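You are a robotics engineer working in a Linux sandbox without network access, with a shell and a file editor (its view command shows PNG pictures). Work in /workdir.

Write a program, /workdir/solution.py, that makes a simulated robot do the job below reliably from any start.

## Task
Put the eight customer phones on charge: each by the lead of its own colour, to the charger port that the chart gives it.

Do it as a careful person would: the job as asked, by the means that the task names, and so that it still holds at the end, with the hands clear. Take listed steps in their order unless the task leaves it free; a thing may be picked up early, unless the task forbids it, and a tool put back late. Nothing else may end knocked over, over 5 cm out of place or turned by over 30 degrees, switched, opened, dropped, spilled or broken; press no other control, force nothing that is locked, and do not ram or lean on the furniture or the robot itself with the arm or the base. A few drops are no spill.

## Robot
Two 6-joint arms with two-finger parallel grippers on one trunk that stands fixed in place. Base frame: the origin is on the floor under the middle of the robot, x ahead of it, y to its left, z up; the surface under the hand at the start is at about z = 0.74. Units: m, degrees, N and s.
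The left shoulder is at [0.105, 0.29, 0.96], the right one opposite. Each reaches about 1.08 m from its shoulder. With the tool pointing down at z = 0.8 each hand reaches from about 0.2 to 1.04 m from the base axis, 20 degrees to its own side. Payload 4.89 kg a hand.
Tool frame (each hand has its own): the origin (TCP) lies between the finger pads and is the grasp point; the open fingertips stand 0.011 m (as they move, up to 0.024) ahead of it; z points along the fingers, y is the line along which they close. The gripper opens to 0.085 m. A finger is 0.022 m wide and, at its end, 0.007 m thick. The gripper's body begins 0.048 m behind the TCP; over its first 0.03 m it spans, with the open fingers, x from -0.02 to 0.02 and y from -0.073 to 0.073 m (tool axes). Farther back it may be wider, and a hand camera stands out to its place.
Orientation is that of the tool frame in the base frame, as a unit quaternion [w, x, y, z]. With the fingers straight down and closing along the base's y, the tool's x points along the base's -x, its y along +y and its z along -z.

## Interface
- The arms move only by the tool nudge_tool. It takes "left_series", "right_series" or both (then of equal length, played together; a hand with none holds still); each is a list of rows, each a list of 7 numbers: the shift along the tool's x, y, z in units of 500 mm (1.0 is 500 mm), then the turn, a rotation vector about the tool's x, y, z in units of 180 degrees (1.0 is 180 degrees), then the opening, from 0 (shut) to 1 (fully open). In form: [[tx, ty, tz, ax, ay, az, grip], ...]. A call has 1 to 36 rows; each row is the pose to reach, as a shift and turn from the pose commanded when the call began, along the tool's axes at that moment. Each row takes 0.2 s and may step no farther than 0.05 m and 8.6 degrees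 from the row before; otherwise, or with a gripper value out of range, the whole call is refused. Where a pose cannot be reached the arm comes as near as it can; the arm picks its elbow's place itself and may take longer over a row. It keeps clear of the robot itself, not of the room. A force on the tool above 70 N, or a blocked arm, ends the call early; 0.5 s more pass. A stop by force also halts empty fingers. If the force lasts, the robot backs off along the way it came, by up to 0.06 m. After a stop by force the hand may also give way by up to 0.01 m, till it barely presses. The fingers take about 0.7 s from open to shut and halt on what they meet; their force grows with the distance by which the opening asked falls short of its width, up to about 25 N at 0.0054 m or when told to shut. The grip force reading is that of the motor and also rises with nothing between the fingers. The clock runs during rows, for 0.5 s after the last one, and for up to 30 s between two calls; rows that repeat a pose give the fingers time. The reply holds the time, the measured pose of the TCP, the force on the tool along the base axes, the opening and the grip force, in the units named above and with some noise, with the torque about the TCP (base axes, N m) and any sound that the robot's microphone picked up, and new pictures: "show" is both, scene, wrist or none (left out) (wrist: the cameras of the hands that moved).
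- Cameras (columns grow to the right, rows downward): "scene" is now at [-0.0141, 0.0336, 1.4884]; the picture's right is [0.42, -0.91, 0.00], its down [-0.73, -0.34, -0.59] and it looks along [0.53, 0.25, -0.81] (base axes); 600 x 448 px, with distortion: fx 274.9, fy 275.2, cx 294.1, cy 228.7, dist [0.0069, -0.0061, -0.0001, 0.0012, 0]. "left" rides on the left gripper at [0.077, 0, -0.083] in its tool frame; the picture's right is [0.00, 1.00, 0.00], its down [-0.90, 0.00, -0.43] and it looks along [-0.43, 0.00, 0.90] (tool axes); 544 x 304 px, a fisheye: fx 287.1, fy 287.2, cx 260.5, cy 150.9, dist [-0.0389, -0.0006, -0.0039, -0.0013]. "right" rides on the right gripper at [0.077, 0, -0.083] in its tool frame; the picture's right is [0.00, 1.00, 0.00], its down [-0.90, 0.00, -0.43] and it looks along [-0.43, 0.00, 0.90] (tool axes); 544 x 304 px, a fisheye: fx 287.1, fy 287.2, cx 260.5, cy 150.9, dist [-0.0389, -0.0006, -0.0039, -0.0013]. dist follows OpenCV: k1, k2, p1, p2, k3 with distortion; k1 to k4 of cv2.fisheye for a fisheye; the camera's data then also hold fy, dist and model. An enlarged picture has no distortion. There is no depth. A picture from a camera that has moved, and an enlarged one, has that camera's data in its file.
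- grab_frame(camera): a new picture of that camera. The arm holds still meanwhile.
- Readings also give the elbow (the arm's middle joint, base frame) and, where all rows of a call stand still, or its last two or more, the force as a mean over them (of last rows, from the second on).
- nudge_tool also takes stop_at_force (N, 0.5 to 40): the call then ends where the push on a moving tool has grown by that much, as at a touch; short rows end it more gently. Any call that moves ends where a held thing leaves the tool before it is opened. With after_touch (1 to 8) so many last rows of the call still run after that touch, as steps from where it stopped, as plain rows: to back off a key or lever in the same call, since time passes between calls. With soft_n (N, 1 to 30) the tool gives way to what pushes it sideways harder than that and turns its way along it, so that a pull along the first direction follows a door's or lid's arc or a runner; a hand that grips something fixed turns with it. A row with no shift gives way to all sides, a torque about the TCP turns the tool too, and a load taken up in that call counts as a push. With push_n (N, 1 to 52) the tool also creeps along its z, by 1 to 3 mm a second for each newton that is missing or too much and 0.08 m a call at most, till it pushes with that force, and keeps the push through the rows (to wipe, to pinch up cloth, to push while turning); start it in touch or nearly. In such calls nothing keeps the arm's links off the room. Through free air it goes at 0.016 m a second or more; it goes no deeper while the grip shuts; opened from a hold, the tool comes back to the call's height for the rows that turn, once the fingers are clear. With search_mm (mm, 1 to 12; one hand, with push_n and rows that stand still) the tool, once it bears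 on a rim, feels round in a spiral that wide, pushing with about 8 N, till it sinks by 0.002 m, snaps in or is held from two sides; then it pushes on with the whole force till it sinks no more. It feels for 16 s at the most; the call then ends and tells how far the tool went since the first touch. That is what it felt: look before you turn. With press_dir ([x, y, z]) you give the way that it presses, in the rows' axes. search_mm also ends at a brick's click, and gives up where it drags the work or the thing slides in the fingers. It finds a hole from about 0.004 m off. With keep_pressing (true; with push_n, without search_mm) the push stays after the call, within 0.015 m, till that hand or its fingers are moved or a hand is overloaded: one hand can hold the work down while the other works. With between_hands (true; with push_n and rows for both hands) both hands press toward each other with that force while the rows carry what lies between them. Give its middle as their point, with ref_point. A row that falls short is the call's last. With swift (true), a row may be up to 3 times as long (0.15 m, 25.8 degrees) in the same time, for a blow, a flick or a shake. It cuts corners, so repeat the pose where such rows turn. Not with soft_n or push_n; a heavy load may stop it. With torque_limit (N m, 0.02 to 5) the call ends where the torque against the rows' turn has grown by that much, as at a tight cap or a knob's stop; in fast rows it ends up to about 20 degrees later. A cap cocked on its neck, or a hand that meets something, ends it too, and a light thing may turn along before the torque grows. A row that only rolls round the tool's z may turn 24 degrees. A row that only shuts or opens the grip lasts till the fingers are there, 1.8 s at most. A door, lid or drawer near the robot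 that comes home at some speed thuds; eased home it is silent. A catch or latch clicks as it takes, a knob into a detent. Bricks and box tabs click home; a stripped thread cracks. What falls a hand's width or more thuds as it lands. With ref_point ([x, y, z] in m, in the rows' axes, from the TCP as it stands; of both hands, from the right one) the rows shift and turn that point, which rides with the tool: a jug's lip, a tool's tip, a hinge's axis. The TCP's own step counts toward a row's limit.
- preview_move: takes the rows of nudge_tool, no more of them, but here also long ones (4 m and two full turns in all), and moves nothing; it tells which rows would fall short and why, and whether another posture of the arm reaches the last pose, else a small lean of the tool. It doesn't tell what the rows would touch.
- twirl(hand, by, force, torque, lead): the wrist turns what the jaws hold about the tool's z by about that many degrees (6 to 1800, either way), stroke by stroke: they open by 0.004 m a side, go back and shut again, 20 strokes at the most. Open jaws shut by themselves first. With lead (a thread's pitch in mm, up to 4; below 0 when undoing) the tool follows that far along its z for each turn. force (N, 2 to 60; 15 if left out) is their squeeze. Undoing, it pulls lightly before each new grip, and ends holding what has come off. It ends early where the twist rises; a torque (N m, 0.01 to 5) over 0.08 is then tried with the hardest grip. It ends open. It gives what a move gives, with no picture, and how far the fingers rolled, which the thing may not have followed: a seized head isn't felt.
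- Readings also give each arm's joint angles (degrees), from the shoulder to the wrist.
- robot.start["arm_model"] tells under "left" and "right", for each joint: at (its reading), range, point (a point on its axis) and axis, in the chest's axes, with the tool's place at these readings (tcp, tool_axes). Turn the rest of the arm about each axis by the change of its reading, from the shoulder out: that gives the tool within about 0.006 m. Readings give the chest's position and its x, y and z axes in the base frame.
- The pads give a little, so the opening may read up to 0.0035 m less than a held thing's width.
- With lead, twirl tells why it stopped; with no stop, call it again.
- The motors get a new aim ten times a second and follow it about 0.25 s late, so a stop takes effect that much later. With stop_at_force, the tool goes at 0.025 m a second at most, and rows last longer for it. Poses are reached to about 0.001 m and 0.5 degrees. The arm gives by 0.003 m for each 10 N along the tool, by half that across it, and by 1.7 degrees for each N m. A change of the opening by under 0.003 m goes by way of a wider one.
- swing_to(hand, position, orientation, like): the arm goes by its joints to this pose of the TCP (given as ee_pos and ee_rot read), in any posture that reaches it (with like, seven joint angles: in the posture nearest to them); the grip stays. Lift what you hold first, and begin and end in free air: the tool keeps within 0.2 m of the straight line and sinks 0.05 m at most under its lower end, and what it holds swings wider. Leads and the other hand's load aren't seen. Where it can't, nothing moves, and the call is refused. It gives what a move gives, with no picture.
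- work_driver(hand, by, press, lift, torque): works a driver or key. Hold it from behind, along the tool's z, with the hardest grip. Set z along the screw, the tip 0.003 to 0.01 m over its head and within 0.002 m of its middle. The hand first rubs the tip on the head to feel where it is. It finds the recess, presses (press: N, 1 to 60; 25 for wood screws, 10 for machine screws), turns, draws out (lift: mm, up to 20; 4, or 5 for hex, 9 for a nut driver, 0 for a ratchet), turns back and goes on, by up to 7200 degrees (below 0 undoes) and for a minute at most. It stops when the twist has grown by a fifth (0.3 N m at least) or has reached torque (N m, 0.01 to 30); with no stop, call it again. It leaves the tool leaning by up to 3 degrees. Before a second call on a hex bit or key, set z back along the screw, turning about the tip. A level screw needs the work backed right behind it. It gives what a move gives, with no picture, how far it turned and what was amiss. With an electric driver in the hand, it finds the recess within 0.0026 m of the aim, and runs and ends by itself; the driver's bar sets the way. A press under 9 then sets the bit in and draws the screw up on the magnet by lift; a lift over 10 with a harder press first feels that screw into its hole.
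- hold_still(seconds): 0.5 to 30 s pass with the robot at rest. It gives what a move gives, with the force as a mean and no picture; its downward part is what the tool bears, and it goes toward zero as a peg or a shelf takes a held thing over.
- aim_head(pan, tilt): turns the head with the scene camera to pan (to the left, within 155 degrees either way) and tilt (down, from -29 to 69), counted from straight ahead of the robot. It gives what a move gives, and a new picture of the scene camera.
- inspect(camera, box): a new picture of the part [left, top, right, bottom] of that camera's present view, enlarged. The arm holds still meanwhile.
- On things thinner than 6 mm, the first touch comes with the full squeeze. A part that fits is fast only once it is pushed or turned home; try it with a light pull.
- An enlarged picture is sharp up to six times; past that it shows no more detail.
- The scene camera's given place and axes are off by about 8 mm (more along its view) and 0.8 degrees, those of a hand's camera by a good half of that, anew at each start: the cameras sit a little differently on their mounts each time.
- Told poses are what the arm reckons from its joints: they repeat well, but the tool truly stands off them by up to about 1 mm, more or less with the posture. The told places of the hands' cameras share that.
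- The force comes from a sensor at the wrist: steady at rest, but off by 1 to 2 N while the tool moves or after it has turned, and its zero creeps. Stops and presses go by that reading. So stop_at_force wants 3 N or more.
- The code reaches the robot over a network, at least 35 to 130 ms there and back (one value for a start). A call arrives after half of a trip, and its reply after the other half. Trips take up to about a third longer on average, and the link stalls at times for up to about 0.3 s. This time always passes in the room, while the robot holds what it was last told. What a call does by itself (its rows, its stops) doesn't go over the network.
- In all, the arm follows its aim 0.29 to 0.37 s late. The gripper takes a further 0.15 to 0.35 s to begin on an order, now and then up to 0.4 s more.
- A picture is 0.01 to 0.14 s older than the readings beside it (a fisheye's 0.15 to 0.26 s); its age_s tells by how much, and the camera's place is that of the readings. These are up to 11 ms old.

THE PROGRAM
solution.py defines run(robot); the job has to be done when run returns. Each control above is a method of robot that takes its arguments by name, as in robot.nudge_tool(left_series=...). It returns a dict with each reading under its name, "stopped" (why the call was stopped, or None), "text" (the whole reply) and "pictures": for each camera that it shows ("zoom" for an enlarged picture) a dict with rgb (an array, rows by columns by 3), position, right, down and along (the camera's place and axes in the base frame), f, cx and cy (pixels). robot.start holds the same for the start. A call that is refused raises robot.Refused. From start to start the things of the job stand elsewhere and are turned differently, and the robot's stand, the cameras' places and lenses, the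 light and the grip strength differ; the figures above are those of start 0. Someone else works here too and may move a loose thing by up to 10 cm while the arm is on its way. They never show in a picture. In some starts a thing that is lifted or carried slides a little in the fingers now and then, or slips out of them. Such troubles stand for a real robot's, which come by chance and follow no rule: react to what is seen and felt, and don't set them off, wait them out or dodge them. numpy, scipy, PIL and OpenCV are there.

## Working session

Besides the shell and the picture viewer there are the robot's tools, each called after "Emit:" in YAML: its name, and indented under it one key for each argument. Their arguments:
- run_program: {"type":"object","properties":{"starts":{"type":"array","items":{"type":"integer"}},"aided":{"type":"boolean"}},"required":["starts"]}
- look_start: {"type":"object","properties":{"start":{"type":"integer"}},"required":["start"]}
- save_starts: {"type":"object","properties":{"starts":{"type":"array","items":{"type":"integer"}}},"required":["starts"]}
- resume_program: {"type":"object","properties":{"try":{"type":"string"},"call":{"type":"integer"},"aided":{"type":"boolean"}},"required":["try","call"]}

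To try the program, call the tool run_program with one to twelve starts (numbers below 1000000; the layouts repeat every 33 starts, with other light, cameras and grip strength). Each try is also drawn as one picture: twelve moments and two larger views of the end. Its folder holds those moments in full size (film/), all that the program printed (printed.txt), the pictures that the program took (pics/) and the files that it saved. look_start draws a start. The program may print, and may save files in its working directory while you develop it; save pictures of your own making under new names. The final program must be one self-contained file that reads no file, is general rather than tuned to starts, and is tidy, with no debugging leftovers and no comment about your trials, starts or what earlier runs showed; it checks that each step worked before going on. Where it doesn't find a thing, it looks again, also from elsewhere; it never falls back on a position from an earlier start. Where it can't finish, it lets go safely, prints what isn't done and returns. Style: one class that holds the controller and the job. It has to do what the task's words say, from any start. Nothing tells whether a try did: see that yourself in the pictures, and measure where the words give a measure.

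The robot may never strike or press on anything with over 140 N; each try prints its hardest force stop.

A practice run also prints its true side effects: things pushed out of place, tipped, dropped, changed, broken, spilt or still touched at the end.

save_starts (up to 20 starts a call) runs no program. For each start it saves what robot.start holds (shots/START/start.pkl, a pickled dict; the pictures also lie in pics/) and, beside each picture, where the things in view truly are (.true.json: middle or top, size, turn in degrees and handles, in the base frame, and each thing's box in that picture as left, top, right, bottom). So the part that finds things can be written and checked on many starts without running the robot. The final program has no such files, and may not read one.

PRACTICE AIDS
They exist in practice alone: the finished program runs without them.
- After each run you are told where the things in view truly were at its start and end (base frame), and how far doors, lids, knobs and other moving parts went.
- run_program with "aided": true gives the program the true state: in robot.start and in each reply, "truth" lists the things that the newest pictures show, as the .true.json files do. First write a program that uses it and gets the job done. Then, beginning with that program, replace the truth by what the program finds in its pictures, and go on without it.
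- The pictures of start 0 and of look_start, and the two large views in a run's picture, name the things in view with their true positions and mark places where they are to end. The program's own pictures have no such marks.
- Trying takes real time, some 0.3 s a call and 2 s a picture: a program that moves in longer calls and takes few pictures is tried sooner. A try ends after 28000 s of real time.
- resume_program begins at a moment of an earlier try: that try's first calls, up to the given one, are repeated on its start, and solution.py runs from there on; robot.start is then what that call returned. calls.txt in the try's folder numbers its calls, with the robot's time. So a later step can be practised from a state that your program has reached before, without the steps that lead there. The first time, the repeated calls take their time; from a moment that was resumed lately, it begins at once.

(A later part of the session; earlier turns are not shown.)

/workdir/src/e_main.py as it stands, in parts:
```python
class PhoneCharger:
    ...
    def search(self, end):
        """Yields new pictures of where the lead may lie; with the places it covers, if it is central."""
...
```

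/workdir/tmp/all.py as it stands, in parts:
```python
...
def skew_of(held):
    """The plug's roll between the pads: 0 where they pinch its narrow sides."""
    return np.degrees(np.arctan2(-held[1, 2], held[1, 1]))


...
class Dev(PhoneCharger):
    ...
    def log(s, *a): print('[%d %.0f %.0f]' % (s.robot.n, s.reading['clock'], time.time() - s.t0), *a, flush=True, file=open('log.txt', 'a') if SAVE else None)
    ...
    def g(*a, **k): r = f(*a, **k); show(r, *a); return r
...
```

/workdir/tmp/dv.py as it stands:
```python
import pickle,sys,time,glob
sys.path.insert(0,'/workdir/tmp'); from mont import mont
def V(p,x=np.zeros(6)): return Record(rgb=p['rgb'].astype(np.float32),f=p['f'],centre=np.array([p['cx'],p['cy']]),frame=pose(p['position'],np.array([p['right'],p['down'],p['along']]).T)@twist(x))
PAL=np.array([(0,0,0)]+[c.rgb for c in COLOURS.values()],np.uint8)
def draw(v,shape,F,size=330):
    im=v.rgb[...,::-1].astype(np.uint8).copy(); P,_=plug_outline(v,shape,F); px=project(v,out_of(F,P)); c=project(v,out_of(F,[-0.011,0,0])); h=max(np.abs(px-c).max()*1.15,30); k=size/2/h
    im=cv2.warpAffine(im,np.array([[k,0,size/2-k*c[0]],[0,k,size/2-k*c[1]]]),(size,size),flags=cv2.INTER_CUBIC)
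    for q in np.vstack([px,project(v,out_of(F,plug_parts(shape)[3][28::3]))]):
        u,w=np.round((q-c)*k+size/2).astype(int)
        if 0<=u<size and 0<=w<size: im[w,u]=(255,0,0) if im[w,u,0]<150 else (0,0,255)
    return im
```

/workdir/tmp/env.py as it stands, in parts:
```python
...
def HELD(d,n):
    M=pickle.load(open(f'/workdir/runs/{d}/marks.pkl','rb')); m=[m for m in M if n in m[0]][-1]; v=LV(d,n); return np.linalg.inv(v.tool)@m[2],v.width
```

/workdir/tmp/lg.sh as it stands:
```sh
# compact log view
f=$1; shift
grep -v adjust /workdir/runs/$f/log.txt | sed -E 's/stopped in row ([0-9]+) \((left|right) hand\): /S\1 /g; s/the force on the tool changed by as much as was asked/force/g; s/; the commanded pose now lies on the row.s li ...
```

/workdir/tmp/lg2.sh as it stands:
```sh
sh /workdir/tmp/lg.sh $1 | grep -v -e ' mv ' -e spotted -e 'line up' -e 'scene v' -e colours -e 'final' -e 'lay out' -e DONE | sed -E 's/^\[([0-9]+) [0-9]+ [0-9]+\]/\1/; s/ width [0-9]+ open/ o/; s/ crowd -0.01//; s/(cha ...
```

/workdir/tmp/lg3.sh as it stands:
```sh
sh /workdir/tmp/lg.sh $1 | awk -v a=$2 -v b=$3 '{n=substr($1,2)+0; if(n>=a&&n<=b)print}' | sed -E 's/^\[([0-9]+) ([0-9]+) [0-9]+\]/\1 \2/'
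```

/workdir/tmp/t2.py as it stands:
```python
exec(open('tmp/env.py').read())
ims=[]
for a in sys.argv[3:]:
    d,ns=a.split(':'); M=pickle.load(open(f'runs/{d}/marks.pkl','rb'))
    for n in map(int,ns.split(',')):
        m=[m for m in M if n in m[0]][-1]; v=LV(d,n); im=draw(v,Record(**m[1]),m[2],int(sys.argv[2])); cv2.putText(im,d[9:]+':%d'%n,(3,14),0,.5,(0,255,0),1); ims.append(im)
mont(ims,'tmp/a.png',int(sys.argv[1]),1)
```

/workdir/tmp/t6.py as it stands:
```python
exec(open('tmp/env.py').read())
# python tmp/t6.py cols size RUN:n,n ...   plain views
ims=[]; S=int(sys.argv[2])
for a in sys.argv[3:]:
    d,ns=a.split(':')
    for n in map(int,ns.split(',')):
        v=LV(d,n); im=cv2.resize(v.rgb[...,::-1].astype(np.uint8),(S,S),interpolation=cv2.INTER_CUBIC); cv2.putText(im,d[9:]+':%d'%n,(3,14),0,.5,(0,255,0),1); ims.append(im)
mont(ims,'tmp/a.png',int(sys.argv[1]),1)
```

Emit:
run_program:
  starts: [2,3,8,9,21,23,25,29]

```text
start 2: the program ran to its end; ended at 828 s after 458 calls; force stops 0; side effects: none; picture: runs/012_start2/film.png
truly, at the start (base frame, m): red lead middle [0.862, 0.517, 0.744]; red charger plug middle [0.856, 0.417, 0.745], turned 7.0 degrees; red phone plug middle [0.894, 0.422, 0.744], turned 33.0 degrees; blue lead middle [0.813, 0.479, 0.742]; blue charger plug middle [0.747, 0.402, 0.744], turned -30.0 degrees; blue phone plug middle [0.78, 0.384, 0.744], turned 74.0 degrees; yellow lead middle [0.632, 0.483, 0.742]; yellow charger plug middle [0.622, 0.382, 0.744], turned 6.0 degrees; yellow phone plug middle [0.66, 0.384, 0.745], turned -37.0 degrees; green lead middle [0.479, 0.368, 0.742]; green charger plug middle [0.444, 0.273, 0.744], turned -9.0 degrees; green phone plug middle [0.482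, 0.267, 0.744], turned 84.0 degrees; white lead middle [0.483, 0.023, 0.742]; white charger plug middle [0.512, 0.12, 0.744], turned -28.0 degrees; white phone plug middle [0.546, 0.102, 0.744], turned 54.0 degrees; orange lead middle [0.658, -0.081, 0.742]
truly, at the end (base frame, m): red lead middle [0.576, 0.292, 0.78]; red charger plug middle [0.628, 0.279, 0.814], turned -89.0 degrees; red phone plug middle [0.501, 0.184, 0.745], turned -31.0 degrees; blue lead middle [0.698, 0.354, 0.885]; blue charger plug middle [0.628, 0.309, 0.814], turned -90.0 degrees; blue phone plug middle [0.738, 0.292, 0.897], turned -88.0 degrees; yellow lead middle [0.707, 0.249, 0.888]; yellow charger plug middle [0.628, 0.219, 0.814], turned -90.0 degrees; yellow phone plug middle [0.739, 0.253, 0.875], turned 110.0 degrees; green lead middle [0.698, 0.267, 0.885]; green charger plug middle [0.628, 0.249, 0.813], turned -90.0 degrees; green phone plug middle [0.739, 0.221, 0.893], turned 90.0 degrees; white lead middle [0.575, 0.167, 0.774]; white charger plug middle [0.648, 0.132, 0.814], turned 168.0 degrees; white phone plug middle [0.491, 0.122, 0.745], turned -62.0 degrees; orange lead middle [0.658, -0.081, 0.742]
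The red lead: it has shifted in the fingers.
The red lead: it has shifted in the fingers.
The red lead: it has shifted in the fingers.
The red lead: it has shifted in the fingers.
The red lead: it has shifted in the fingers.
The red lead: it has shifted in the fingers.
The red lead: it has shifted in the fingers.
The white lead: its plug did not go into the socket.
END seated 7 pics 114 real 1497 lay:reph T:it_has_shifted_in T:it_has_shifted_in T:it_has_shifted_in T:it_has_shifted_in T:it_has_shifted_in T:it_has_shifted_in T:it_has_shifted_in lay:grph lay:grph lay:grph MISS:whph MISS:whph MISS:whph T:its_plug_did_not lay:whph UNPLUG:whch MISS:whch CRASH

start 3: the program ran to its end; ended at 1501 s after 764 calls; force stops 0; side effects: wj purple lead b is still touched; picture: runs/012_start3/film.png
truly, at the start (base frame, m): red lead middle [0.889, 0.466, 0.743]; red charger plug middle [0.861, 0.369, 0.744], turned -5.0 degrees; red phone plug middle [0.899, 0.365, 0.744], turned 130.0 degrees; blue lead middle [0.858, 0.509, 0.743]; blue charger plug middle [0.784, 0.438, 0.744], turned -37.0 degrees; blue phone plug middle [0.814, 0.421, 0.745], turned -127.0 degrees; yellow lead middle [0.767, 0.494, 0.742]; yellow charger plug middle [0.694, 0.424, 0.744], turned -36.0 degrees; yellow phone plug middle [0.724, 0.401, 0.745], turned -128.0 degrees; green lead middle [0.577, 0.373, 0.742]; green charger plug middle [0.545, 0.277, 0.744], turned -7.0 degrees; green phone plug middle [0.583, 0.272, 0.744], turned 86.0 degrees; white lead middle [0.587, -0.078, 0.742]; white charger plug middle [0.518, -0.005, 0.744], turned 32.0 degrees; white phone plug middle [0.55, 0.015, 0.744], turned 114.0 degrees; orange lead middle [0.763, -0.057,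 0.742]
truly, at the end (base frame, m): red lead middle [0.72, 0.322, 0.864]; red charger plug middle [0.678, 0.279, 0.814], turned -89.0 degrees; red phone plug middle [0.788, 0.323, 0.894], turned 93.0 degrees; blue lead middle [0.78, 0.301, 0.888]; blue charger plug middle [0.678, 0.309, 0.813], turned -90.0 degrees; blue phone plug middle [0.788, 0.288, 0.898], turned -89.0 degrees; yellow lead middle [0.741, 0.274, 0.873]; yellow charger plug middle [0.678, 0.219, 0.814], turned -90.0 degrees; yellow phone plug middle [0.788, 0.255, 0.874], turned -24.0 degrees; green lead middle [0.717, 0.221, 0.873]; green charger plug middle [0.678, 0.249, 0.814], turned -89.0 degrees; green phone plug middle [0.788, 0.221, 0.893], turned -92.0 degrees; white lead middle [0.732, 0.149, 0.875]; white charger plug middle [0.679, 0.129, 0.814], turned 90.0 degrees; white phone plug middle [0.788, 0.187, 0.899], turned -90.0 degrees; orange lead middle [0.747, 0.167, 0.857]
The red lead: its plug did not go into the socket.
The green lead: its plug did not go into the socket.
The white lead: its plug did not go into the socket.
The orange lead has come out of the charger.
The purple lead: its plug did not go into the socket.
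END seated 13 pics 177 real 3211 MISS:rech lay:reph MISS:reph MISS:reph MISS:reph T:its_plug_did_not lay:reph lay:blph lay:blph CABLE:blch lay:blca MISS:grph MISS:grph MISS:grph T:its_plug_did_not lay:grph MISS:whph MISS:whph MISS:whph T:its_plug_did_not lay:whph UNPLUG:orph lay:orph lay:orph MISS:puph MISS:puph MISS:puph T:its_plug_did_not lay:puph MISS:puph MISS:puph TIMEOUT |1501|

start 8: the program ran to its end; ended at 1500 s after 639 calls; force stops 1, the hardest at 73 N; side effects: wj green phone tipped; wj green lead b is still touched; wj white phone is still touched; picture: runs/012_start8/film.png
truly, at the start (base frame, m): red lead middle [0.897, 0.594, 0.742]; red charger plug middle [0.895, 0.493, 0.744], turned 9.0 degrees; red phone plug middle [0.932, 0.499, 0.744], turned 101.0 degrees; blue lead middle [0.837, 0.484, 0.742]; blue phone plug middle [0.9, 0.408, 0.744], turned 127.0 degrees; yellow lead middle [0.758, 0.61, 0.742]; yellow charger plug middle [0.702, 0.526, 0.744], turned -23.0 degrees; yellow phone plug middle [0.736, 0.51, 0.745], turned -65.0 degrees; green lead middle [0.574, 0.535, 0.742]; green charger plug middle [0.553, 0.436, 0.744], turned -1.0 degrees; green phone plug middle [0.591, 0.436, 0.744], turned 92.0 degrees; white lead middle [0.572, 0.116, 0.742]; white charger plug middle [0.549, 0.214, 0.744], turned 3.0 degrees; white phone plug middle [0.586, 0.216, 0.744], turned 85.0 degrees; orange lead middle [0.722, 0.018, 0.743]; orange charger plug middle [0.709, 0.117, 0.744], turned -2.0 degrees
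truly, at the end (base frame, m): red lead middle [0.765, 0.411, 0.864]; red charger plug middle [0.73, 0.407, 0.756], turned -156.0 degrees; red phone plug middle [0.788, 0.424, 0.893], turned -93.0 degrees; blue lead middle [0.776, 0.388, 0.883]; blue charger plug middle [0.678, 0.409, 0.814], turned 90.0 degrees; blue phone plug middle [0.787, 0.389, 0.897], turned 90.0 degrees; yellow lead middle [0.744, 0.368, 0.877]; yellow charger plug middle [0.679, 0.317, 0.816], turned -91.0 degrees; yellow phone plug middle [0.788, 0.355, 0.873], turned 42.0 degrees; green lead middle [0.727, 0.288, 0.88]; green charger plug middle [0.678, 0.348, 0.814], turned 89.0 degrees; green phone plug middle [0.788, 0.331, 0.875], turned 85.0 degrees; white lead middle [0.572, 0.116, 0.742]; white charger plug middle [0.549, 0.214, 0.744], turned 3.0 degrees; white phone plug middle [0.586, 0.216, 0.744], turned 85.0 degrees; orange lead middle [0.722, 0.018, 0.743]
The red lead: it has shifted in the fingers.
The red lead: its plug did not go into the socket.
The red lead: its plug did not go into the socket.
The red lead: its plug did not go into the socket.
The red lead has come out of the charger.
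The green lead: its plug did not go into the socket.
The green lead: its plug did not go into the socket.
The green lead: its plug did not go into the socket.
END seated 6 pics 134 real 3423 T:it_has_shifted_in MISS:rech MISS:rech MISS:rech T:its_plug_did_not MISS:rech MISS:rech MISS:rech T:its_plug_did_not MISS:rech MISS:rech MISS:rech T:its_plug_did_not MISS:grch MISS:grch MISS:grch T:its_plug_did_not MISS:grph MISS:grph MISS:grph T:its_plug_did_not lay:grph lay:grph MISS:grph MISS:grph MISS:grph T:its_plug_did_not lay:grph lay:grph MISS:grph MISS:grph MISS:grph TIMEOUT |1500|

start 9: the program ran to its end; ended at 1503 s after 622 calls; force stops 0; side effects: wj orange lead a is still touched; picture: runs/012_start9/film.png
truly, at the start (base frame, m): red lead middle [0.766, 0.581, 0.742]; red charger plug middle [0.781, 0.484, 0.744], turned 20.0 degrees; red phone plug middle [0.806, 0.487, 0.744], turned 110.0 degrees; blue lead middle [0.693, 0.535, 0.742]; blue charger plug middle [0.687, 0.436, 0.744], turned 5.0 degrees; blue phone plug middle [0.722, 0.437, 0.744], turned 133.0 degrees; yellow lead middle [0.613, 0.583, 0.742]; yellow charger plug middle [0.586, 0.485, 0.744], turned 5.0 degrees; yellow phone plug middle [0.624, 0.487, 0.745], turned -169.0 degrees; green lead middle [0.442, 0.526, 0.742]; green charger plug middle [0.406, 0.432, 0.744], turned -10.0 degrees; green phone plug middle [0.443, 0.426, 0.744], turned 83.0 degrees; white lead middle [0.433, 0.101, 0.742]; white charger plug middle [0.474, 0.193, 0.744], turned -35.0 degrees; white phone plug middle [0.505, 0.171, 0.744], turned 47.0 degrees; orange lead middle [0.556, -0.012, 0.742]
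truly, at the end (base frame, m): red lead middle [0.623, 0.386, 0.869]; red charger plug middle [0.579, 0.33, 0.814], turned -90.0 degrees; red phone plug middle [0.688, 0.375, 0.893], turned 91.0 degrees; blue lead middle [0.682, 0.36, 0.899]; blue charger plug middle [0.578, 0.359, 0.814], turned -91.0 degrees; blue phone plug middle [0.688, 0.337, 0.897], turned -90.0 degrees; yellow lead middle [0.669, 0.273, 0.885]; yellow charger plug middle [0.578, 0.272, 0.815], turned -90.0 degrees; yellow phone plug middle [0.688, 0.305, 0.873], turned -93.0 degrees; green lead middle [0.634, 0.323, 0.897]; green charger plug middle [0.578, 0.299, 0.814], turned 88.0 degrees; green phone plug middle [0.688, 0.269, 0.895], turned -89.0 degrees; white lead middle [0.624, 0.21, 0.858]; white charger plug middle [0.578, 0.179, 0.813], turned 89.0 degrees; white phone plug middle [0.688, 0.237, 0.897], turned -94.0 degrees; orange lead middle [0.565, 0.154, 0.802]
The red lead: its plug did not go into the socket.
The yellow lead: its plug did not go into the socket.
The green lead: its plug did not go into the socket.
The white lead: its plug did not go into the socket.
END seated 10 pics 119 real 3200 MISS:rech MISS:rech MISS:rech T:its_plug_did_not MISS:blch MISS:yech MISS:yech MISS:yech T:its_plug_did_not MISS:grch MISS:grch MISS:grch T:its_plug_did_not MISS:whch MISS:whch MISS:whch T:its_plug_did_not MISS:whph MISS:whph MISS:orch TIMEOUT |1503|

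start 21: the program ran to its end; ended at 1151 s after 603 calls; force stops 0; side effects: none; picture: runs/012_start21/film.png
truly, at the start (base frame, m): red lead middle [0.798, 0.646, 0.742]; red charger plug middle [0.721, 0.581, 0.744], turned -39.0 degrees; red phone plug middle [0.751, 0.557, 0.744], turned 105.0 degrees; blue lead middle [0.691, 0.569, 0.742]; blue charger plug middle [0.724, 0.502, 0.744], turned -6.0 degrees; blue phone plug middle [0.762, 0.498, 0.744], turned 156.0 degrees; yellow lead middle [0.57, 0.667, 0.742]; yellow charger plug middle [0.53, 0.574, 0.744], turned -12.0 degrees; yellow phone plug middle [0.567, 0.564, 0.745], turned -55.0 degrees; green lead middle [0.405, 0.631, 0.742]; green charger plug middle [0.398, 0.53, 0.744], turned 7.0 degrees; green phone plug middle [0.436, 0.535, 0.744], turned 100.0 degrees; white lead middle [0.406, 0.112, 0.742]; white charger plug middle [0.452, 0.202, 0.744], turned -38.0 degrees; white phone plug middle [0.481, 0.179, 0.744], turned 44.0 degrees; orange lead middle [0.662, 0.075, 0.743]
truly, at the end (base frame, m): red lead middle [0.61, 0.426, 0.877]; red charger plug middle [0.528, 0.429, 0.814], turned -89.0 degrees; red phone plug middle [0.639, 0.471, 0.893], turned -93.0 degrees; blue lead middle [0.567, 0.49, 0.882]; blue charger plug middle [0.528, 0.459, 0.814], turned -92.0 degrees; blue phone plug middle [0.638, 0.439, 0.897], turned -90.0 degrees; yellow lead middle [0.628, 0.403, 0.873]; yellow charger plug middle [0.529, 0.371, 0.815], turned -89.0 degrees; yellow phone plug middle [0.638, 0.405, 0.873], turned -74.0 degrees; green lead middle [0.561, 0.414, 0.884]; green charger plug middle [0.528, 0.399, 0.814], turned -88.0 degrees; green phone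 plug middle [0.636, 0.371, 0.893], turned 91.0 degrees; white lead middle [0.606, 0.264, 0.877]; white charger plug middle [0.528, 0.279, 0.814], turned 92.0 degrees; white phone plug middle [0.638, 0.334, 0.897], turned -90.0 degrees; orange lead middle [0.603, 0.316, 0.878]
The orange lead: it has shifted in the fingers.
The orange lead has come out of the charger.
The orange lead: it has shifted in the fingers.
The pink lead: its plug did not go into the socket.
All eight phones are on charge.
END seated 16 pics 148 real 2252 T:it_has_shifted_in UNPLUG:orph lay:orph T:it_has_shifted_in MISS:piph MISS:piph MISS:piph T:its_plug_did_not lay:piph |1151|

start 23: the program ran to its end; ended at 1502 s after 743 calls; force stops 0; side effects: none; picture: runs/012_start23/film.png
truly, at the start (base frame, m): red lead middle [0.851, 0.593, 0.742]; red charger plug middle [0.855, 0.492, 0.744], turned 13.0 degrees; red phone plug middle [0.892, 0.501, 0.744], turned 105.0 degrees; blue lead middle [0.755, 0.694, 0.748]; blue charger plug middle [0.713, 0.612, 0.744], turned -12.0 degrees; blue phone plug middle [0.751, 0.604, 0.744], turned 138.0 degrees; yellow lead middle [0.765, 0.638, 0.742]; yellow charger plug middle [0.727, 0.544, 0.744], turned -11.0 degrees; yellow phone plug middle [0.764, 0.535, 0.745], turned -100.0 degrees; green lead middle [0.536, 0.553, 0.742]; green charger plug middle [0.466, 0.479, 0.744], turned -32.0 degrees; green phone plug middle [0.499, 0.459, 0.744], turned 61.0 degrees; white lead middle [0.619, 0.012, 0.743]; white charger plug middle [0.577, 0.102, 0.744], turned 16.0 degrees; white phone plug middle [0.604, 0.111, 0.745], turned -71.0 degrees; orange lead middle [0.651, 0.075, 0.742]
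truly, at the end (base frame, m): red lead middle [0.724, 0.457, 0.862]; red charger plug middle [0.629, 0.429, 0.814], turned -90.0 degrees; red phone plug middle [0.738, 0.474, 0.893], turned -91.0 degrees; blue lead middle [0.666, 0.436, 0.87]; blue charger plug middle [0.628, 0.459, 0.813], turned -90.0 degrees; blue phone plug middle [0.737, 0.439, 0.897], turned 96.0 degrees; yellow lead middle [0.729, 0.376, 0.871]; yellow charger plug middle [0.628, 0.369, 0.814], turned -90.0 degrees; yellow phone plug middle [0.738, 0.405, 0.874], turned -49.0 degrees; green lead middle [0.726, 0.388, 0.895]; green charger plug middle [0.628, 0.399, 0.813], turned -89.0 degrees; green phone plug middle [0.738, 0.372, 0.894], turned -90.0 degrees; white lead middle [0.669, 0.295, 0.875]; white charger plug middle [0.626, 0.273, 0.817], turned 92.0 degrees; white phone plug middle [0.738, 0.337, 0.897], turned 86.0 degrees; orange lead middle [0.607, 0.306, 0.816]
The yellow lead: it has shifted in the fingers.
The white lead: its plug did not go into the socket.
The orange lead has come out of the charger.
The orange lead: the fingers did not close on it.
The orange lead was not found where it can be gripped.
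The pink lead: its plug did not go into the socket.
The pink lead: its plug did not go into the socket.
The pink lead: the fingers did not close on it.
END seated 12 pics 178 real 3737 T:it_has_shifted_in CABLE:whch MISS:whch MISS:whch MISS:whch T:its_plug_did_not UNPLUG:orph lay:orph lay:orph lay:orph lay:orph CABLE:orch T:the_fingers_did_not CABLE:orch CABLE:orch CABLE:orch MISS:pich MISS:pich MISS:pich T:its_plug_did_not MISS:pich MISS:pich MISS:pich T:its_plug_did_not T:the_fingers_did_not lay:piph TIMEOUT |1501|

start 25: the program ran to its end; ended at 1223 s after 764 calls; force stops 0; side effects: none; picture: runs/012_start25/film.png
truly, at the start (base frame, m): red lead middle [0.793, 0.502, 0.743]; red charger plug middle [0.725, 0.421, 0.745], turned -30.0 degrees; red phone plug middle [0.788, 0.4, 0.744], turned 9.0 degrees; blue lead middle [0.736, 0.439, 0.742]; blue phone plug middle [0.758, 0.343, 0.744], turned 131.0 degrees; yellow lead middle [0.407, 0.436, 0.744]; yellow charger plug middle [0.455, 0.348, 0.744], turned 37.0 degrees; yellow phone plug middle [0.485, 0.368, 0.745], turned -141.0 degrees; green lead middle [0.379, 0.446, 0.744]; green charger plug middle [0.339, 0.353, 0.745], turned -8.0 degrees; green phone plug middle [0.378, 0.344, 0.745], turned -102.0 degrees; white lead middle [0.334, 0.005, 0.742]; white charger plug middle [0.357, 0.103, 0.744], turned -24.0 degrees; white phone plug middle [0.392, 0.087, 0.744], turned 57.0 degrees; orange lead middle [0.676, -0.047, 0.76]; orange charger plug middle [0.672, 0.039, 0.744], turned -4.0 degrees
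truly, at the end (base frame, m): red lead middle [0.529, 0.319, 0.782]; red charger plug middle [0.528, 0.278, 0.814], turned -90.0 degrees; red phone plug middle [0.399, 0.31, 0.745], turned -80.0 degrees; blue lead middle [0.591, 0.301, 0.872]; blue charger plug middle [0.528, 0.309, 0.814], turned -89.0 degrees; blue phone plug middle [0.638, 0.289, 0.898], turned 91.0 degrees; yellow lead middle [0.576, 0.243, 0.839]; yellow charger plug middle [0.495, 0.219, 0.774], turned -118.0 degrees; yellow phone plug middle [0.638, 0.256, 0.874], turned -152.0 degrees; green lead middle [0.555, 0.205, 0.837]; green charger plug middle [0.467, 0.153, 0.748], turned -63.0 degrees; green phone plug middle [0.638, 0.221, 0.893], turned -93.0 degrees; white lead middle [0.587, 0.181, 0.879]; white charger plug middle [0.529, 0.129, 0.814], turned 90.0 degrees; white phone plug middle [0.637, 0.187, 0.897], turned -93.0 degrees; orange lead middle [0.584, 0.181, 0.853]
The red lead: it has shifted in the fingers.
The red lead: it has shifted in the fingers.
The red lead: it has shifted in the fingers.
The red lead: it has shifted in the fingers.
The red lead: it has shifted in the fingers.
The red lead: it has shifted in the fingers.
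The red lead: it has shifted in the fingers.
The red lead: it has shifted in the fingers.
The pink lead: the arm did not arrive (stopped in row 1 (left hand): the held thing left the tool; the commanded pose is now the measured one).
The pink lead: its plug did not go into the socket.
The pink lead: the charger's lamps were not made out.
The pink lead: the charger's lamps were not made out.
The green lead has come out of the charger.
The red lead: the charger's lamps were not made out.
The red lead: the charger's lamps were not made out.
The red lead: the charger's lamps were not made out.
The red lead: row 2 steps farther than a row can; nothing moved.
The red lead: row 2 steps farther than a row can; nothing moved.
The red lead: row 2 steps farther than a row can; nothing moved.
  r = _umath_linalg.det(a, signature=signature)
END seated 13 pics 221 real 2387 T:it_has_shifted_in T:it_has_shifted_in T:it_has_shifted_in T:it_has_shifted_in T:it_has_shifted_in T:it_has_shifted_in T:it_has_shifted_in T:it_has_shifted_in MISS:whph MISS:whph UNPLUG:orch lay:piph T:the_arm_did_not lay:piph lay:piph lay:piph MISS:piph MISS:piph MISS:piph T:its_plug_did_not lay:piph UNPLUG:pich T:the_charger's_lamps_were T:the_charger's_lamps_were T:the_charger's_lamps_were T:the_charger's_lamps_were T:the_charger's_lamps_were T:row_2_steps_farther T:row_2_steps_farther T:row_2_steps_farther CRASH

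start 29: the program ran to its end; ended at 933 s after 510 calls; force stops 0; side effects: none; picture: runs/012_start29/film.png
truly, at the start (base frame, m): red lead middle [0.833, 0.518, 0.742]; blue lead middle [0.692, 0.691, 0.742]; blue charger plug middle [0.684, 0.593, 0.744], turned 23.0 degrees; blue phone plug middle [0.719, 0.609, 0.744], turned 170.0 degrees; yellow lead middle [0.549, 0.632, 0.742]; yellow charger plug middle [0.563, 0.532, 0.744], turned 19.0 degrees; yellow phone plug middle [0.6, 0.543, 0.745], turned -23.0 degrees; green lead middle [0.425, 0.634, 0.742]; green charger plug middle [0.432, 0.533, 0.744], turned 15.0 degrees; green phone plug middle [0.468, 0.543, 0.744], turned 108.0 degrees; white lead middle [0.475, 0.045, 0.742]; white charger plug middle [0.486, 0.145, 0.744], turned -17.0 degrees; white phone plug middle [0.522, 0.134, 0.744], turned 65.0 degrees; orange lead middle [0.683, 0.087, 0.743]; orange charger plug middle [0.617, 0.164, 0.744], turned 29.0 degrees; orange phone plug middle [0.651, 0.183, 0.745], turned 28.0 degrees
truly, at the end (base frame, m): red lead middle [0.677, 0.441, 0.877]; red charger plug middle [0.579, 0.429, 0.816], turned -90.0 degrees; blue lead middle [0.676, 0.44, 0.893]; blue charger plug middle [0.578, 0.459, 0.814], turned -90.0 degrees; blue phone plug middle [0.688, 0.439, 0.897], turned -93.0 degrees; yellow lead middle [0.637, 0.406, 0.88]; yellow charger plug middle [0.578, 0.37, 0.814], turned -90.0 degrees; yellow phone plug middle [0.688, 0.406, 0.876], turned 159.0 degrees; green lead middle [0.673, 0.381, 0.893]; green charger plug middle [0.578, 0.399, 0.814], turned -90.0 degrees; green phone plug middle [0.687, 0.371, 0.893], turned -90.0 degrees; white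 lead middle [0.635, 0.293, 0.874]; white charger plug middle [0.578, 0.279, 0.814], turned 89.0 degrees; white phone plug middle [0.688, 0.338, 0.898], turned -89.0 degrees; orange lead middle [0.652, 0.348, 0.883]; orange charger plug middle [0.578, 0.339, 0.814], turned 90.0 degrees
The blue lead: its plug did not go into the socket.
The green lead: the arm did not arrive (stopped in row 10 (left hand): the held thing left the tool; the commanded pose is now the measured one).
All eight phones are on charge.
All eight phones are on charge.
END seated 16 pics 142 real 1780 MISS:blph MISS:blph MISS:blph T:its_plug_did_not lay:blph T:the_arm_did_not CABLE:whch CABLE:whch lay:puph |896| UNPLUG:reph
```

```bash
cd /workdir; sh tmp/lg2.sh 012_start9 | head -12; n=$(grep -m1 'hold v' runs/012_start9/log.txt | tr -d '[' | cut -d' ' -f1); sh tmp/lg3.sh 012_start9 $n $((n+22)) | cut -c1-170
```

```text
14 calibrated left (576 253 741 | 0.0 0.0 -0.5) (2.7 -2.1 -2.5 | 0.2 -0.4 0.2) ; survey [-0.19 0. 0. ] 8
16 ===== red ; survey [-0.09 0.21 0. ] 9 ; survey [0.19 0.21 0. ] 10
24 m12 (205 218 5.8 | -70 -0 -2) 0.87 ; GRIP d0 s96 x1 o 21 crowd 0.03 flaw 0.0 skew -2 sw 0 cost 8.7
37 m14 (-155 -36 3.3 | -97 7 1) 0.95 ; GRIP d1 s42 x1 o 31 crowd 0.00 flaw 0.0 skew 1 sw 0 cost 0.4 ; landing 190
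43 hold v15 (-0.0 -0.0 -0.0 | 0.0 -0.0 -0.0) 0.59 0.64 n21 ; PUSH False calls 11 (2.4 -0.0 -9.5 | -1.4 4.5 -2.6)
55 miss v16
58 hold v17 (-0.0 -0.0 -0.0 | 0.0 -0.0 -0.0) 0.42 0.51 n21 ; PUSH False calls 8 (3.8 -3.5 -0.9 | -0.3 0.2 -0.1)
67 miss v18
70 hold v19 (-0.0 -0.0 -0.0 | 0.0 -0.0 -0.0) 0.30 0.44 n21 ; PUSH False calls 8 (3.5 -3.7 -1.1 | -0.5 0.7 -0.3)
79 miss v20
81 TROUBLE its plug did not go into the socket
43 71 hold v15 (-0.0 -0.0 -0.0 | 0.0 -0.0 -0.0) 0.59 0.64 n21
44 73 mv l 5 (-17.5 66.6 101.6 | 27 -42 0) err [-0.7 0.2 0.6] F [ 1. -0.8 -0.3] w 16.6 
45 76 mv l 14 (-15.6 66.2 97.5 | 27 -42 0) err [ 0.3 -0.2 17.4] F [1.3 0.5 1.5] w 16.6 S9 force
46 78 mv l 16 (-15.6 69.2 97.4 | 27 -42 0) err [ 0.2 0.2 17.3] F [-0.6 0.3 0.9] w 16.6 S11 force
47 81 mv l 17 (-16.1 63.9 97.5 | 28 -42 -0) err [-0.2 -0.1 17.4] F [0.9 0.2 2.1] w 16.6 S12 force
48 84 mv l 17 (-13.2 67.7 97.6 | 27 -42 0) err [ 0.5 0. 17.5] F [ 0.6 -0.5 2.1] w 16.6 S12 force
49 87 mv l 17 (-17.7 68.1 97.5 | 27 -42 0) err [ 0.3 0.4 17.4] F [0.9 0.5 0.7] w 16.6 S12 force
50 90 mv l 16 (-18.7 65.1 97.6 | 27 -42 0) err [-0.6 -0.1 17.5] F [0.7 0. 2.2] w 16.6 S11 force
51 93 mv l 17 (-13.8 65.2 97.4 | 27 -42 -1) err [-0.1 0. 17.3] F [ 1. -0.8 1.8] w 16.6 S12 force
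52 94 mv l 2 (-13.5 65.0 100.6 | 27 -42 0) err [ 0.2 -0.2 -0.4] F [ 0.2 -1.1 0.4] w 16.6 
53 112 mv l 3 (-10.4 64.7 93.7 | 28 -46 1) err [ 3.3 -0.4 -7.3] F [ 2.3 5.8 10.4] w 17.3 went: [0.0035, -0.0002, -0.0036]
54 115 mv l 12 (-9.2 64.8 85.4 | 28 -47 0) err [ 1.2 0. 12.7] F [-0.8 -0.5 1.5] w 16.6 S12 force
54 115 PUSH False calls 11 (2.4 -0.0 -9.5 | -1.4 4.5 -2.6)
55 115 miss v16
56 120 mv l 20 (-16.7 66.8 99.7 | 27 -42 0) err [ 0.1 0.4 -0.3] F [-0.3 0. -0.6] w 16.6 
57 121 mv l 4 (-38.6 55.6 119.3 | 27 -42 -0) err [ 0.5 0.6 -0.3] F [ 0.3 0.9 -0.5] w 16.6 
58 121 hold v17 (-0.0 -0.0 -0.0 | 0.0 -0.0 -0.0) 0.42 0.51 n21
59 123 mv l 5 (-16.7 65.7 100.3 | 27 -42 -0) err [ 0.1 -0.7 -0.7] F [ 0.4 -0.2 0.3] w 16.6 
60 127 mv l 14 (-16.5 67.3 85.8 | 27 -42 0) err [0. 0.1 5.7] F [-0.1 0.8 0.7] w 16.6 S14 force
61 129 mv l 12 (-16.7 67.1 85.8 | 27 -42 -0) err [-0.2 -0.2 20.9] F [ 1.8 -0.1 1.9] w 16.6 S8 force
62 134 mv l 22 (-16.1 70.4 85.9 | 27 -41 0) err [0.4 0.7 5.8] F [ 0. -0.1 0.2] w 16.6 S22 force
63 136 mv l 12 (-16.4 70.1 85.8 | 27 -42 0) err [-0.3 -0.3 20.9] F [0.8 0.6 1.3] w 16.6 S9 force
64 138 mv l 5 (-16.2 69.4 100.7 | 27 -42 0) err [ 0.3 -0.3 -0.3] F [-0.1 1.1 -0.3] w 16.6 
65 157 mv l 3 (-16.1 69.8 85.7 | 28 -42 0) err [ 0.4 0.1 -15.3] F [-2.9 0.9 7.8] w 16.6 went: [0.0, 0.0003, 0.0]
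```

```bash
cd /workdir && grep -h -e 'hold v' -e PUSH -e calibrated runs/012_start9/log.txt | head -40 | sed -E 's/^\[[0-9 ]+\] //' | awk '/hold/{printf "\n%s %s %s %s",$2,$(NF-2),$(NF-1),$NF} /PUSH/{printf " %s",$0}'; python tmp/t2.py 4 380 012_start9:14,15,17,19; cp tmp/a.png tmp/b.png; python tmp/t6.py 4 380 012_start9:15,16,18,20; python -c "
import cv2,numpy as np
a,b=cv2.imread('tmp/b.png'),cv2.imread('tmp/a.png'); cv2.imwrite('tmp/a.png',np.vstack([a,b]))"
```

```text
v15 0.59 0.64 n21 PUSH False calls 11 (2.4 -0.0 -9.5 | -1.4 4.5 -2.6)
v17 0.42 0.51 n21 PUSH False calls 8 (3.8 -3.5 -0.9 | -0.3 0.2 -0.1)
v19 0.30 0.44 n21 PUSH False calls 8 (3.5 -3.7 -1.1 | -0.5 0.7 -0.3)
v23 0.88 0.88 n1 PUSH True calls 3 (1.4 0.2 0.1 | -0.0 0.6 -0.1)
v27 0.70 0.77 n21 PUSH True calls 8 (-0.4 -1.9 0.6 | 0.4 0.4 0.2)
v33 0.34 0.68 n21 PUSH False calls 11 (-4.7 -0.1 0.3 | -1.7 4.3 3.6)
v35 0.46 0.61 n21 PUSH True calls 11 (3.3 1.0 -1.9 | -4.2 2.7 0.7)
v40 0.97 0.97 n1 PUSH True calls 2 (-2.0 0.1 -0.4 | -0.3 0.2 0.2)
v46 0.57 0.73 n21 PUSH False calls 11 (-1.9 2.9 -6.0 | -3.4 1.9 0.5)
v48 0.33 0.59 n21 PUSH False calls 8 (4.1 -2.0 0.2 | 0.1 0.3 0.1)
v50 0.31 0.46 n21 PUSH False calls 8 (4.0 -2.4 -0.7 | -0.1 0.3 0.0)
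v54 0.87 0.87 n1 PUSH True calls 7 (0.8 0.1 -0.4 | 0.4 -0.6 -0.2)
v58 0.76 0.85 n21 PUSH True calls 3 (0.0 -0.7 -0.3 | -0.3 0.2 -0.6)
v65 0.74 0.84 n21 PUSH False calls 11 (3.1 1.5 4.6 | 3.2 2.6 -0.4)
v67 0.24 0.52 n21 PUSH False calls 8 (4.0 -0.2 -3.7 | 2.1 2.4 -0.5)
v69 0.19 0.36 n21 PUSH False calls 8 (4.3 -5.9 1.3 | -2.0 1.0 -0.1)
v85 0.60 0.86 n21 PUSH True calls 3 (1.6 -0.2 0.2 | -0.3 -0.9 -0.2)
v89 0.94 0.94 n1 PUSH True calls 3 (-0.5 0.0 0.9 | -0.2 -0.0 -0.8)
v93 0.47 0.58 n21 PUSH False calls 11 (-0.2 3.1 2.7 | -2.3 1.7 0.8)
v95 0.54 0.54 n21
```

View /workdir/tmp/a.png

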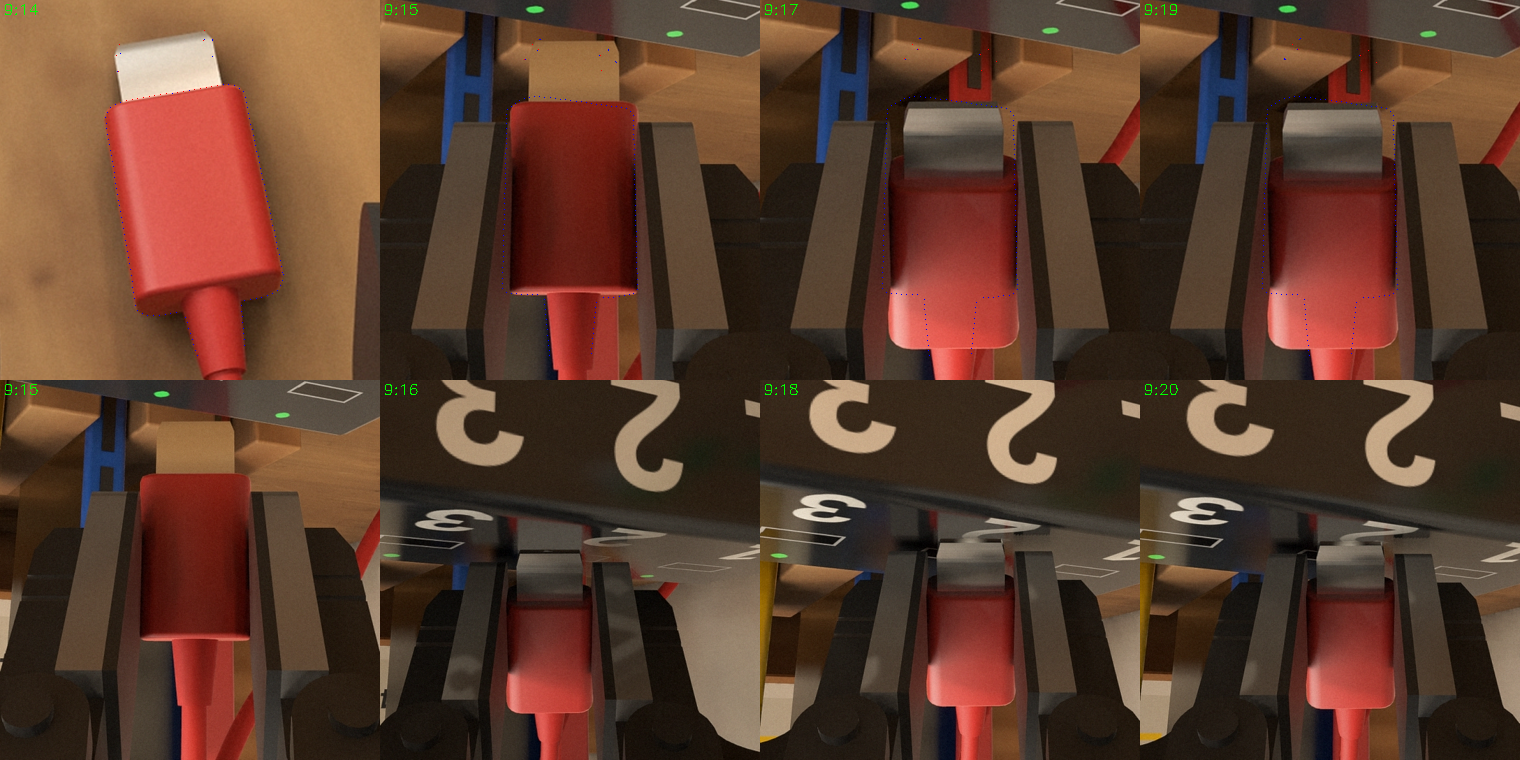

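```bash
cd /workdir && cat > tmp/holds.py <<'E'
exec(open('tmp/env.py').read())
for d in sys.argv[1:]:
    out=[]; L=open(f'runs/{d}/log.txt').read().split('\n')
    for l in L:
        if '=====' in l: col=l.split()[-1]
        if m:=re.search(r'GRIP (\w+) \w+ direct (\d) slope (\d+).* skew (\S+)',l): g=m.groups(); first=1
        if m:=re.search(r'hold v(\d+) .* (\S+) n\d+',l):
            n=int(m.group(1)); h,w=HELD(d,n); sk=(skew_of(h)+90)%180-90
            out.append(('\n  %s%s s%s k%s:'%(col[:2],g[0][:2],g[2],g[3]) if first else '')+' v%d k%.0f w%.1f q%s'%(n,sk,w*1000,m.group(2)[1:])); first=0
        if m:=re.search(r'PUSH (\w+) calls (\d+) \((\S+)',l): out.append(' %s%s'%(m.group(1)[0],m.group(2))+('(%s)'%m.group(3) if m.group(1)=='False' else ''))
    s=''.join(out).split('\n'); ok=[x for x in s if re.fullmatch(r'  \w+ s\d+ k\S+: v\d+ k\S+ w\S+ q\S+ T[23]',x)]
    print(d,'ok',len(ok),' '.join(x.split()[0][2:]+x.split()[4][1:] for x in ok if x.split()[0][2:]=='ph' and x.split()[0][:2] not in('ye','or')),'\n'.join(x for x in s if x not in ok))
E
python tmp/holds.py 012_start{2,3,8,21,23,25,29}
```

```text
012_start2 ok 7 ph17 
  blph s50 k-49: v53 k-59 w10.8 q.86 T5
  whph s35 k36: v90 k58 w10.8 q.78 F9(-8.4) v93 k59 w10.8 q.87 F9(-9.0) v96 k58 w10.8 q.88 F9(-7.7)
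  whch s42 k0: v112 k0 w16.8 q.59 F8(2.4)
012_start3 ok 10 ph86 
  rech s42 k0: v15 k0 w16.8 q.63 F10(-13.1) v17 k0 w16.8 q.71 T3
  reph s35 k36: v24 k59 w10.8 q.83 F9(-8.8) v27 k59 w10.8 q.88 F9(-8.5) v30 k59 w10.8 q.92 F9(-8.4)
  reph s42 k-68: v36 k-63 w10.8 q.89 T7
  blph s42 k-11: v59 k-10 w13.2 q.88 T8
  grph s50 k43: v77 k56 w11.2 q.77 F9(-9.2) v80 k59 w10.8 q.70 F9(-8.6) v83 k58 w10.8 q.81 F9(-11.4)
  whph s50 k-40: v97 k-59 w10.8 q.82 F9(-8.4) v100 k-58 w10.8 q.81 F9(-8.5) v103 k-59 w10.8 q.81 F9(-8.2)
  whph s42 k8: v109 k9 w13.2 q.87 T4
  orph s58 k41: v117 k41 w9.2 q.83 T6
  puph s50 k37: v158 k59 w10.8 q.91 F9(-8.3) v161 k58 w10.8 q.91 F9(-9.3) v164 k59 w10.8 q.91 F9(-8.4)
  puph s42 k-25: v170 k-22 w13.2 q.81 F9(-8.4) v173 k-21 w13.2 q.83 F9(-8.2) v176 k-18 w13.2 q.83
012_start8 ok 4 ph0 
  rech s42 k0: v15 k1 w17.0 q.87
  rech s42 k-0: v19 k-26 w16.6 q.53 F10(-6.9) v21 k-26 w16.6 q.44 F11(1.2) v23 k-41 w14.8 q.45 F8(2.5)
  rech s50 k-1: v27 k-24 w17.0 q.60 F11(0.6) v29 k-24 w17.0 q.65 F8(2.5) v31 k-24 w17.0 q.47 F8(2.3)
  rech s42 k0: v35 k24 w17.0 q.53 F11(2.3) v37 k24 w17.0 q.53 F8(1.9) v39 k24 w17.0 q.51 F8(2.5)
  reph s79 k81: v48 k86 w8.5 q.91 T5
  blch s58 k90: v59 k-90 w8.9 q.87 T4
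  grch s65 k4: v82 k29 w16.6 q.83 F10(-9.0) v84 k28 w16.6 q.82 F10(-10.7) v86 k28 w16.6 q.80 F10(-8.4)
  grch s42 k-90: v91 k-89 w9.2 q.81 T4
  grph s35 k41: v95 k61 w10.7 q.83 F11(-1.3) v98 k66 w10.4 q.69 F9(-26.4) v101 k73 w10.0 q.73 F9(-44.5)
  grph s42 k30: v110 k61 w10.7 q.87 F8(55.0) v113 k61 w10.7 q.79 F8(54.7) v116 k61 w10.7 q.76 F8(56.0)
  grph s58 k11: v126 k11 w13.3 q.93 F8(17.6) v129 k11 w13.3 q.88 F8(19.3) v132 k11 w13.3 q.94 F8(20.2)
012_start21 ok 12 ph-6 ph-0 ph-87 ph45 
  reph s35 k85: v19 k86 w8.4 q.65 T6
  blch s42 k-13: v25 k-19 w17.1 q.79 T7
  yech s35 k-1: v35 k0 w16.8 q.74 T4
  grch s35 k-1: v57 k0 w16.8 q.73 T10
  orch s42 k-2: v75 k0 w16.8 q.75
  orch s42 k-2: v100 k0 w17.1 q.79
  orch s35 k91: v103 k-90 w8.7 q.39 T4
  puph s58 k79: v115 k84 w8.7 q.71 T5
  piph s72 k101: v123 k-87 w8.4 q.78 F9(-8.8) v126 k-87 w8.4 q.89 F9(-8.8) v129 k-87 w8.4 q.80 F9(-8.7)
012_start23 ok 11 ph-0 ph-0 
  blph s42 k49: v30 k59 w10.8 q.85 T7
  yech s42 k-1: v36 k0 w17.2 q.95
  whch s42 k7: v65 k25 w16.8 q.59 F11(2.1) v67 k21 w17.2 q.49 F8(2.6) v69 k21 w17.2 q.49 F8(2.6)
  whph s42 k-50: v77 k-59 w10.8 q.73 T5
  puph s72 k85: v130 k87 w8.4 q.91 T7
  pich s42 k-0: v134 k0 w16.8 q.91 F10(-6.5) v136 k0 w16.8 q.74 F11(-0.7) v138 k0 w16.8 q.63 F8(0.8)
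  pich s42 k-90: v161 k-90 w9.2 q.62 F10(-18.8) v163 k-90 w8.8 q.62 F10(-18.4) v165 k-90 w8.8 q.56 F11(-4.4)
012_start25 ok 14 ph7 ph0 
  grph s65 k-49: v80 k-59 w10.8 q.85 T8
  whph s42 k-50: v88 k-60 w10.8 q.71 F9(-8.3) v91 k-60 w10.8 q.67 F9(-8.1) v94 k-59 w10.8 q.75 T3
  piph s42 k34: v158 k59 w10.8 q.87 F9(-8.3) v161 k59 w10.8 q.88 F9(-8.0) v164 k58 w10.8 q.90 F9(-8.3)
012_start29 ok 14 ph87 ph10 ph-47 ph-46 ph55 
  blph s58 k-11: v32 k-10 w13.2 q.90 F9(-8.3) v35 k-10 w13.2 q.92 F9(-8.3) v38 k-10 w13.2 q.93 F9(-8.3)
  whph s72 k97: v79 k-87 w8.4 q.96 T6
  orph s58 k-41: v90 k-41 w9.2 q.90 T4
```

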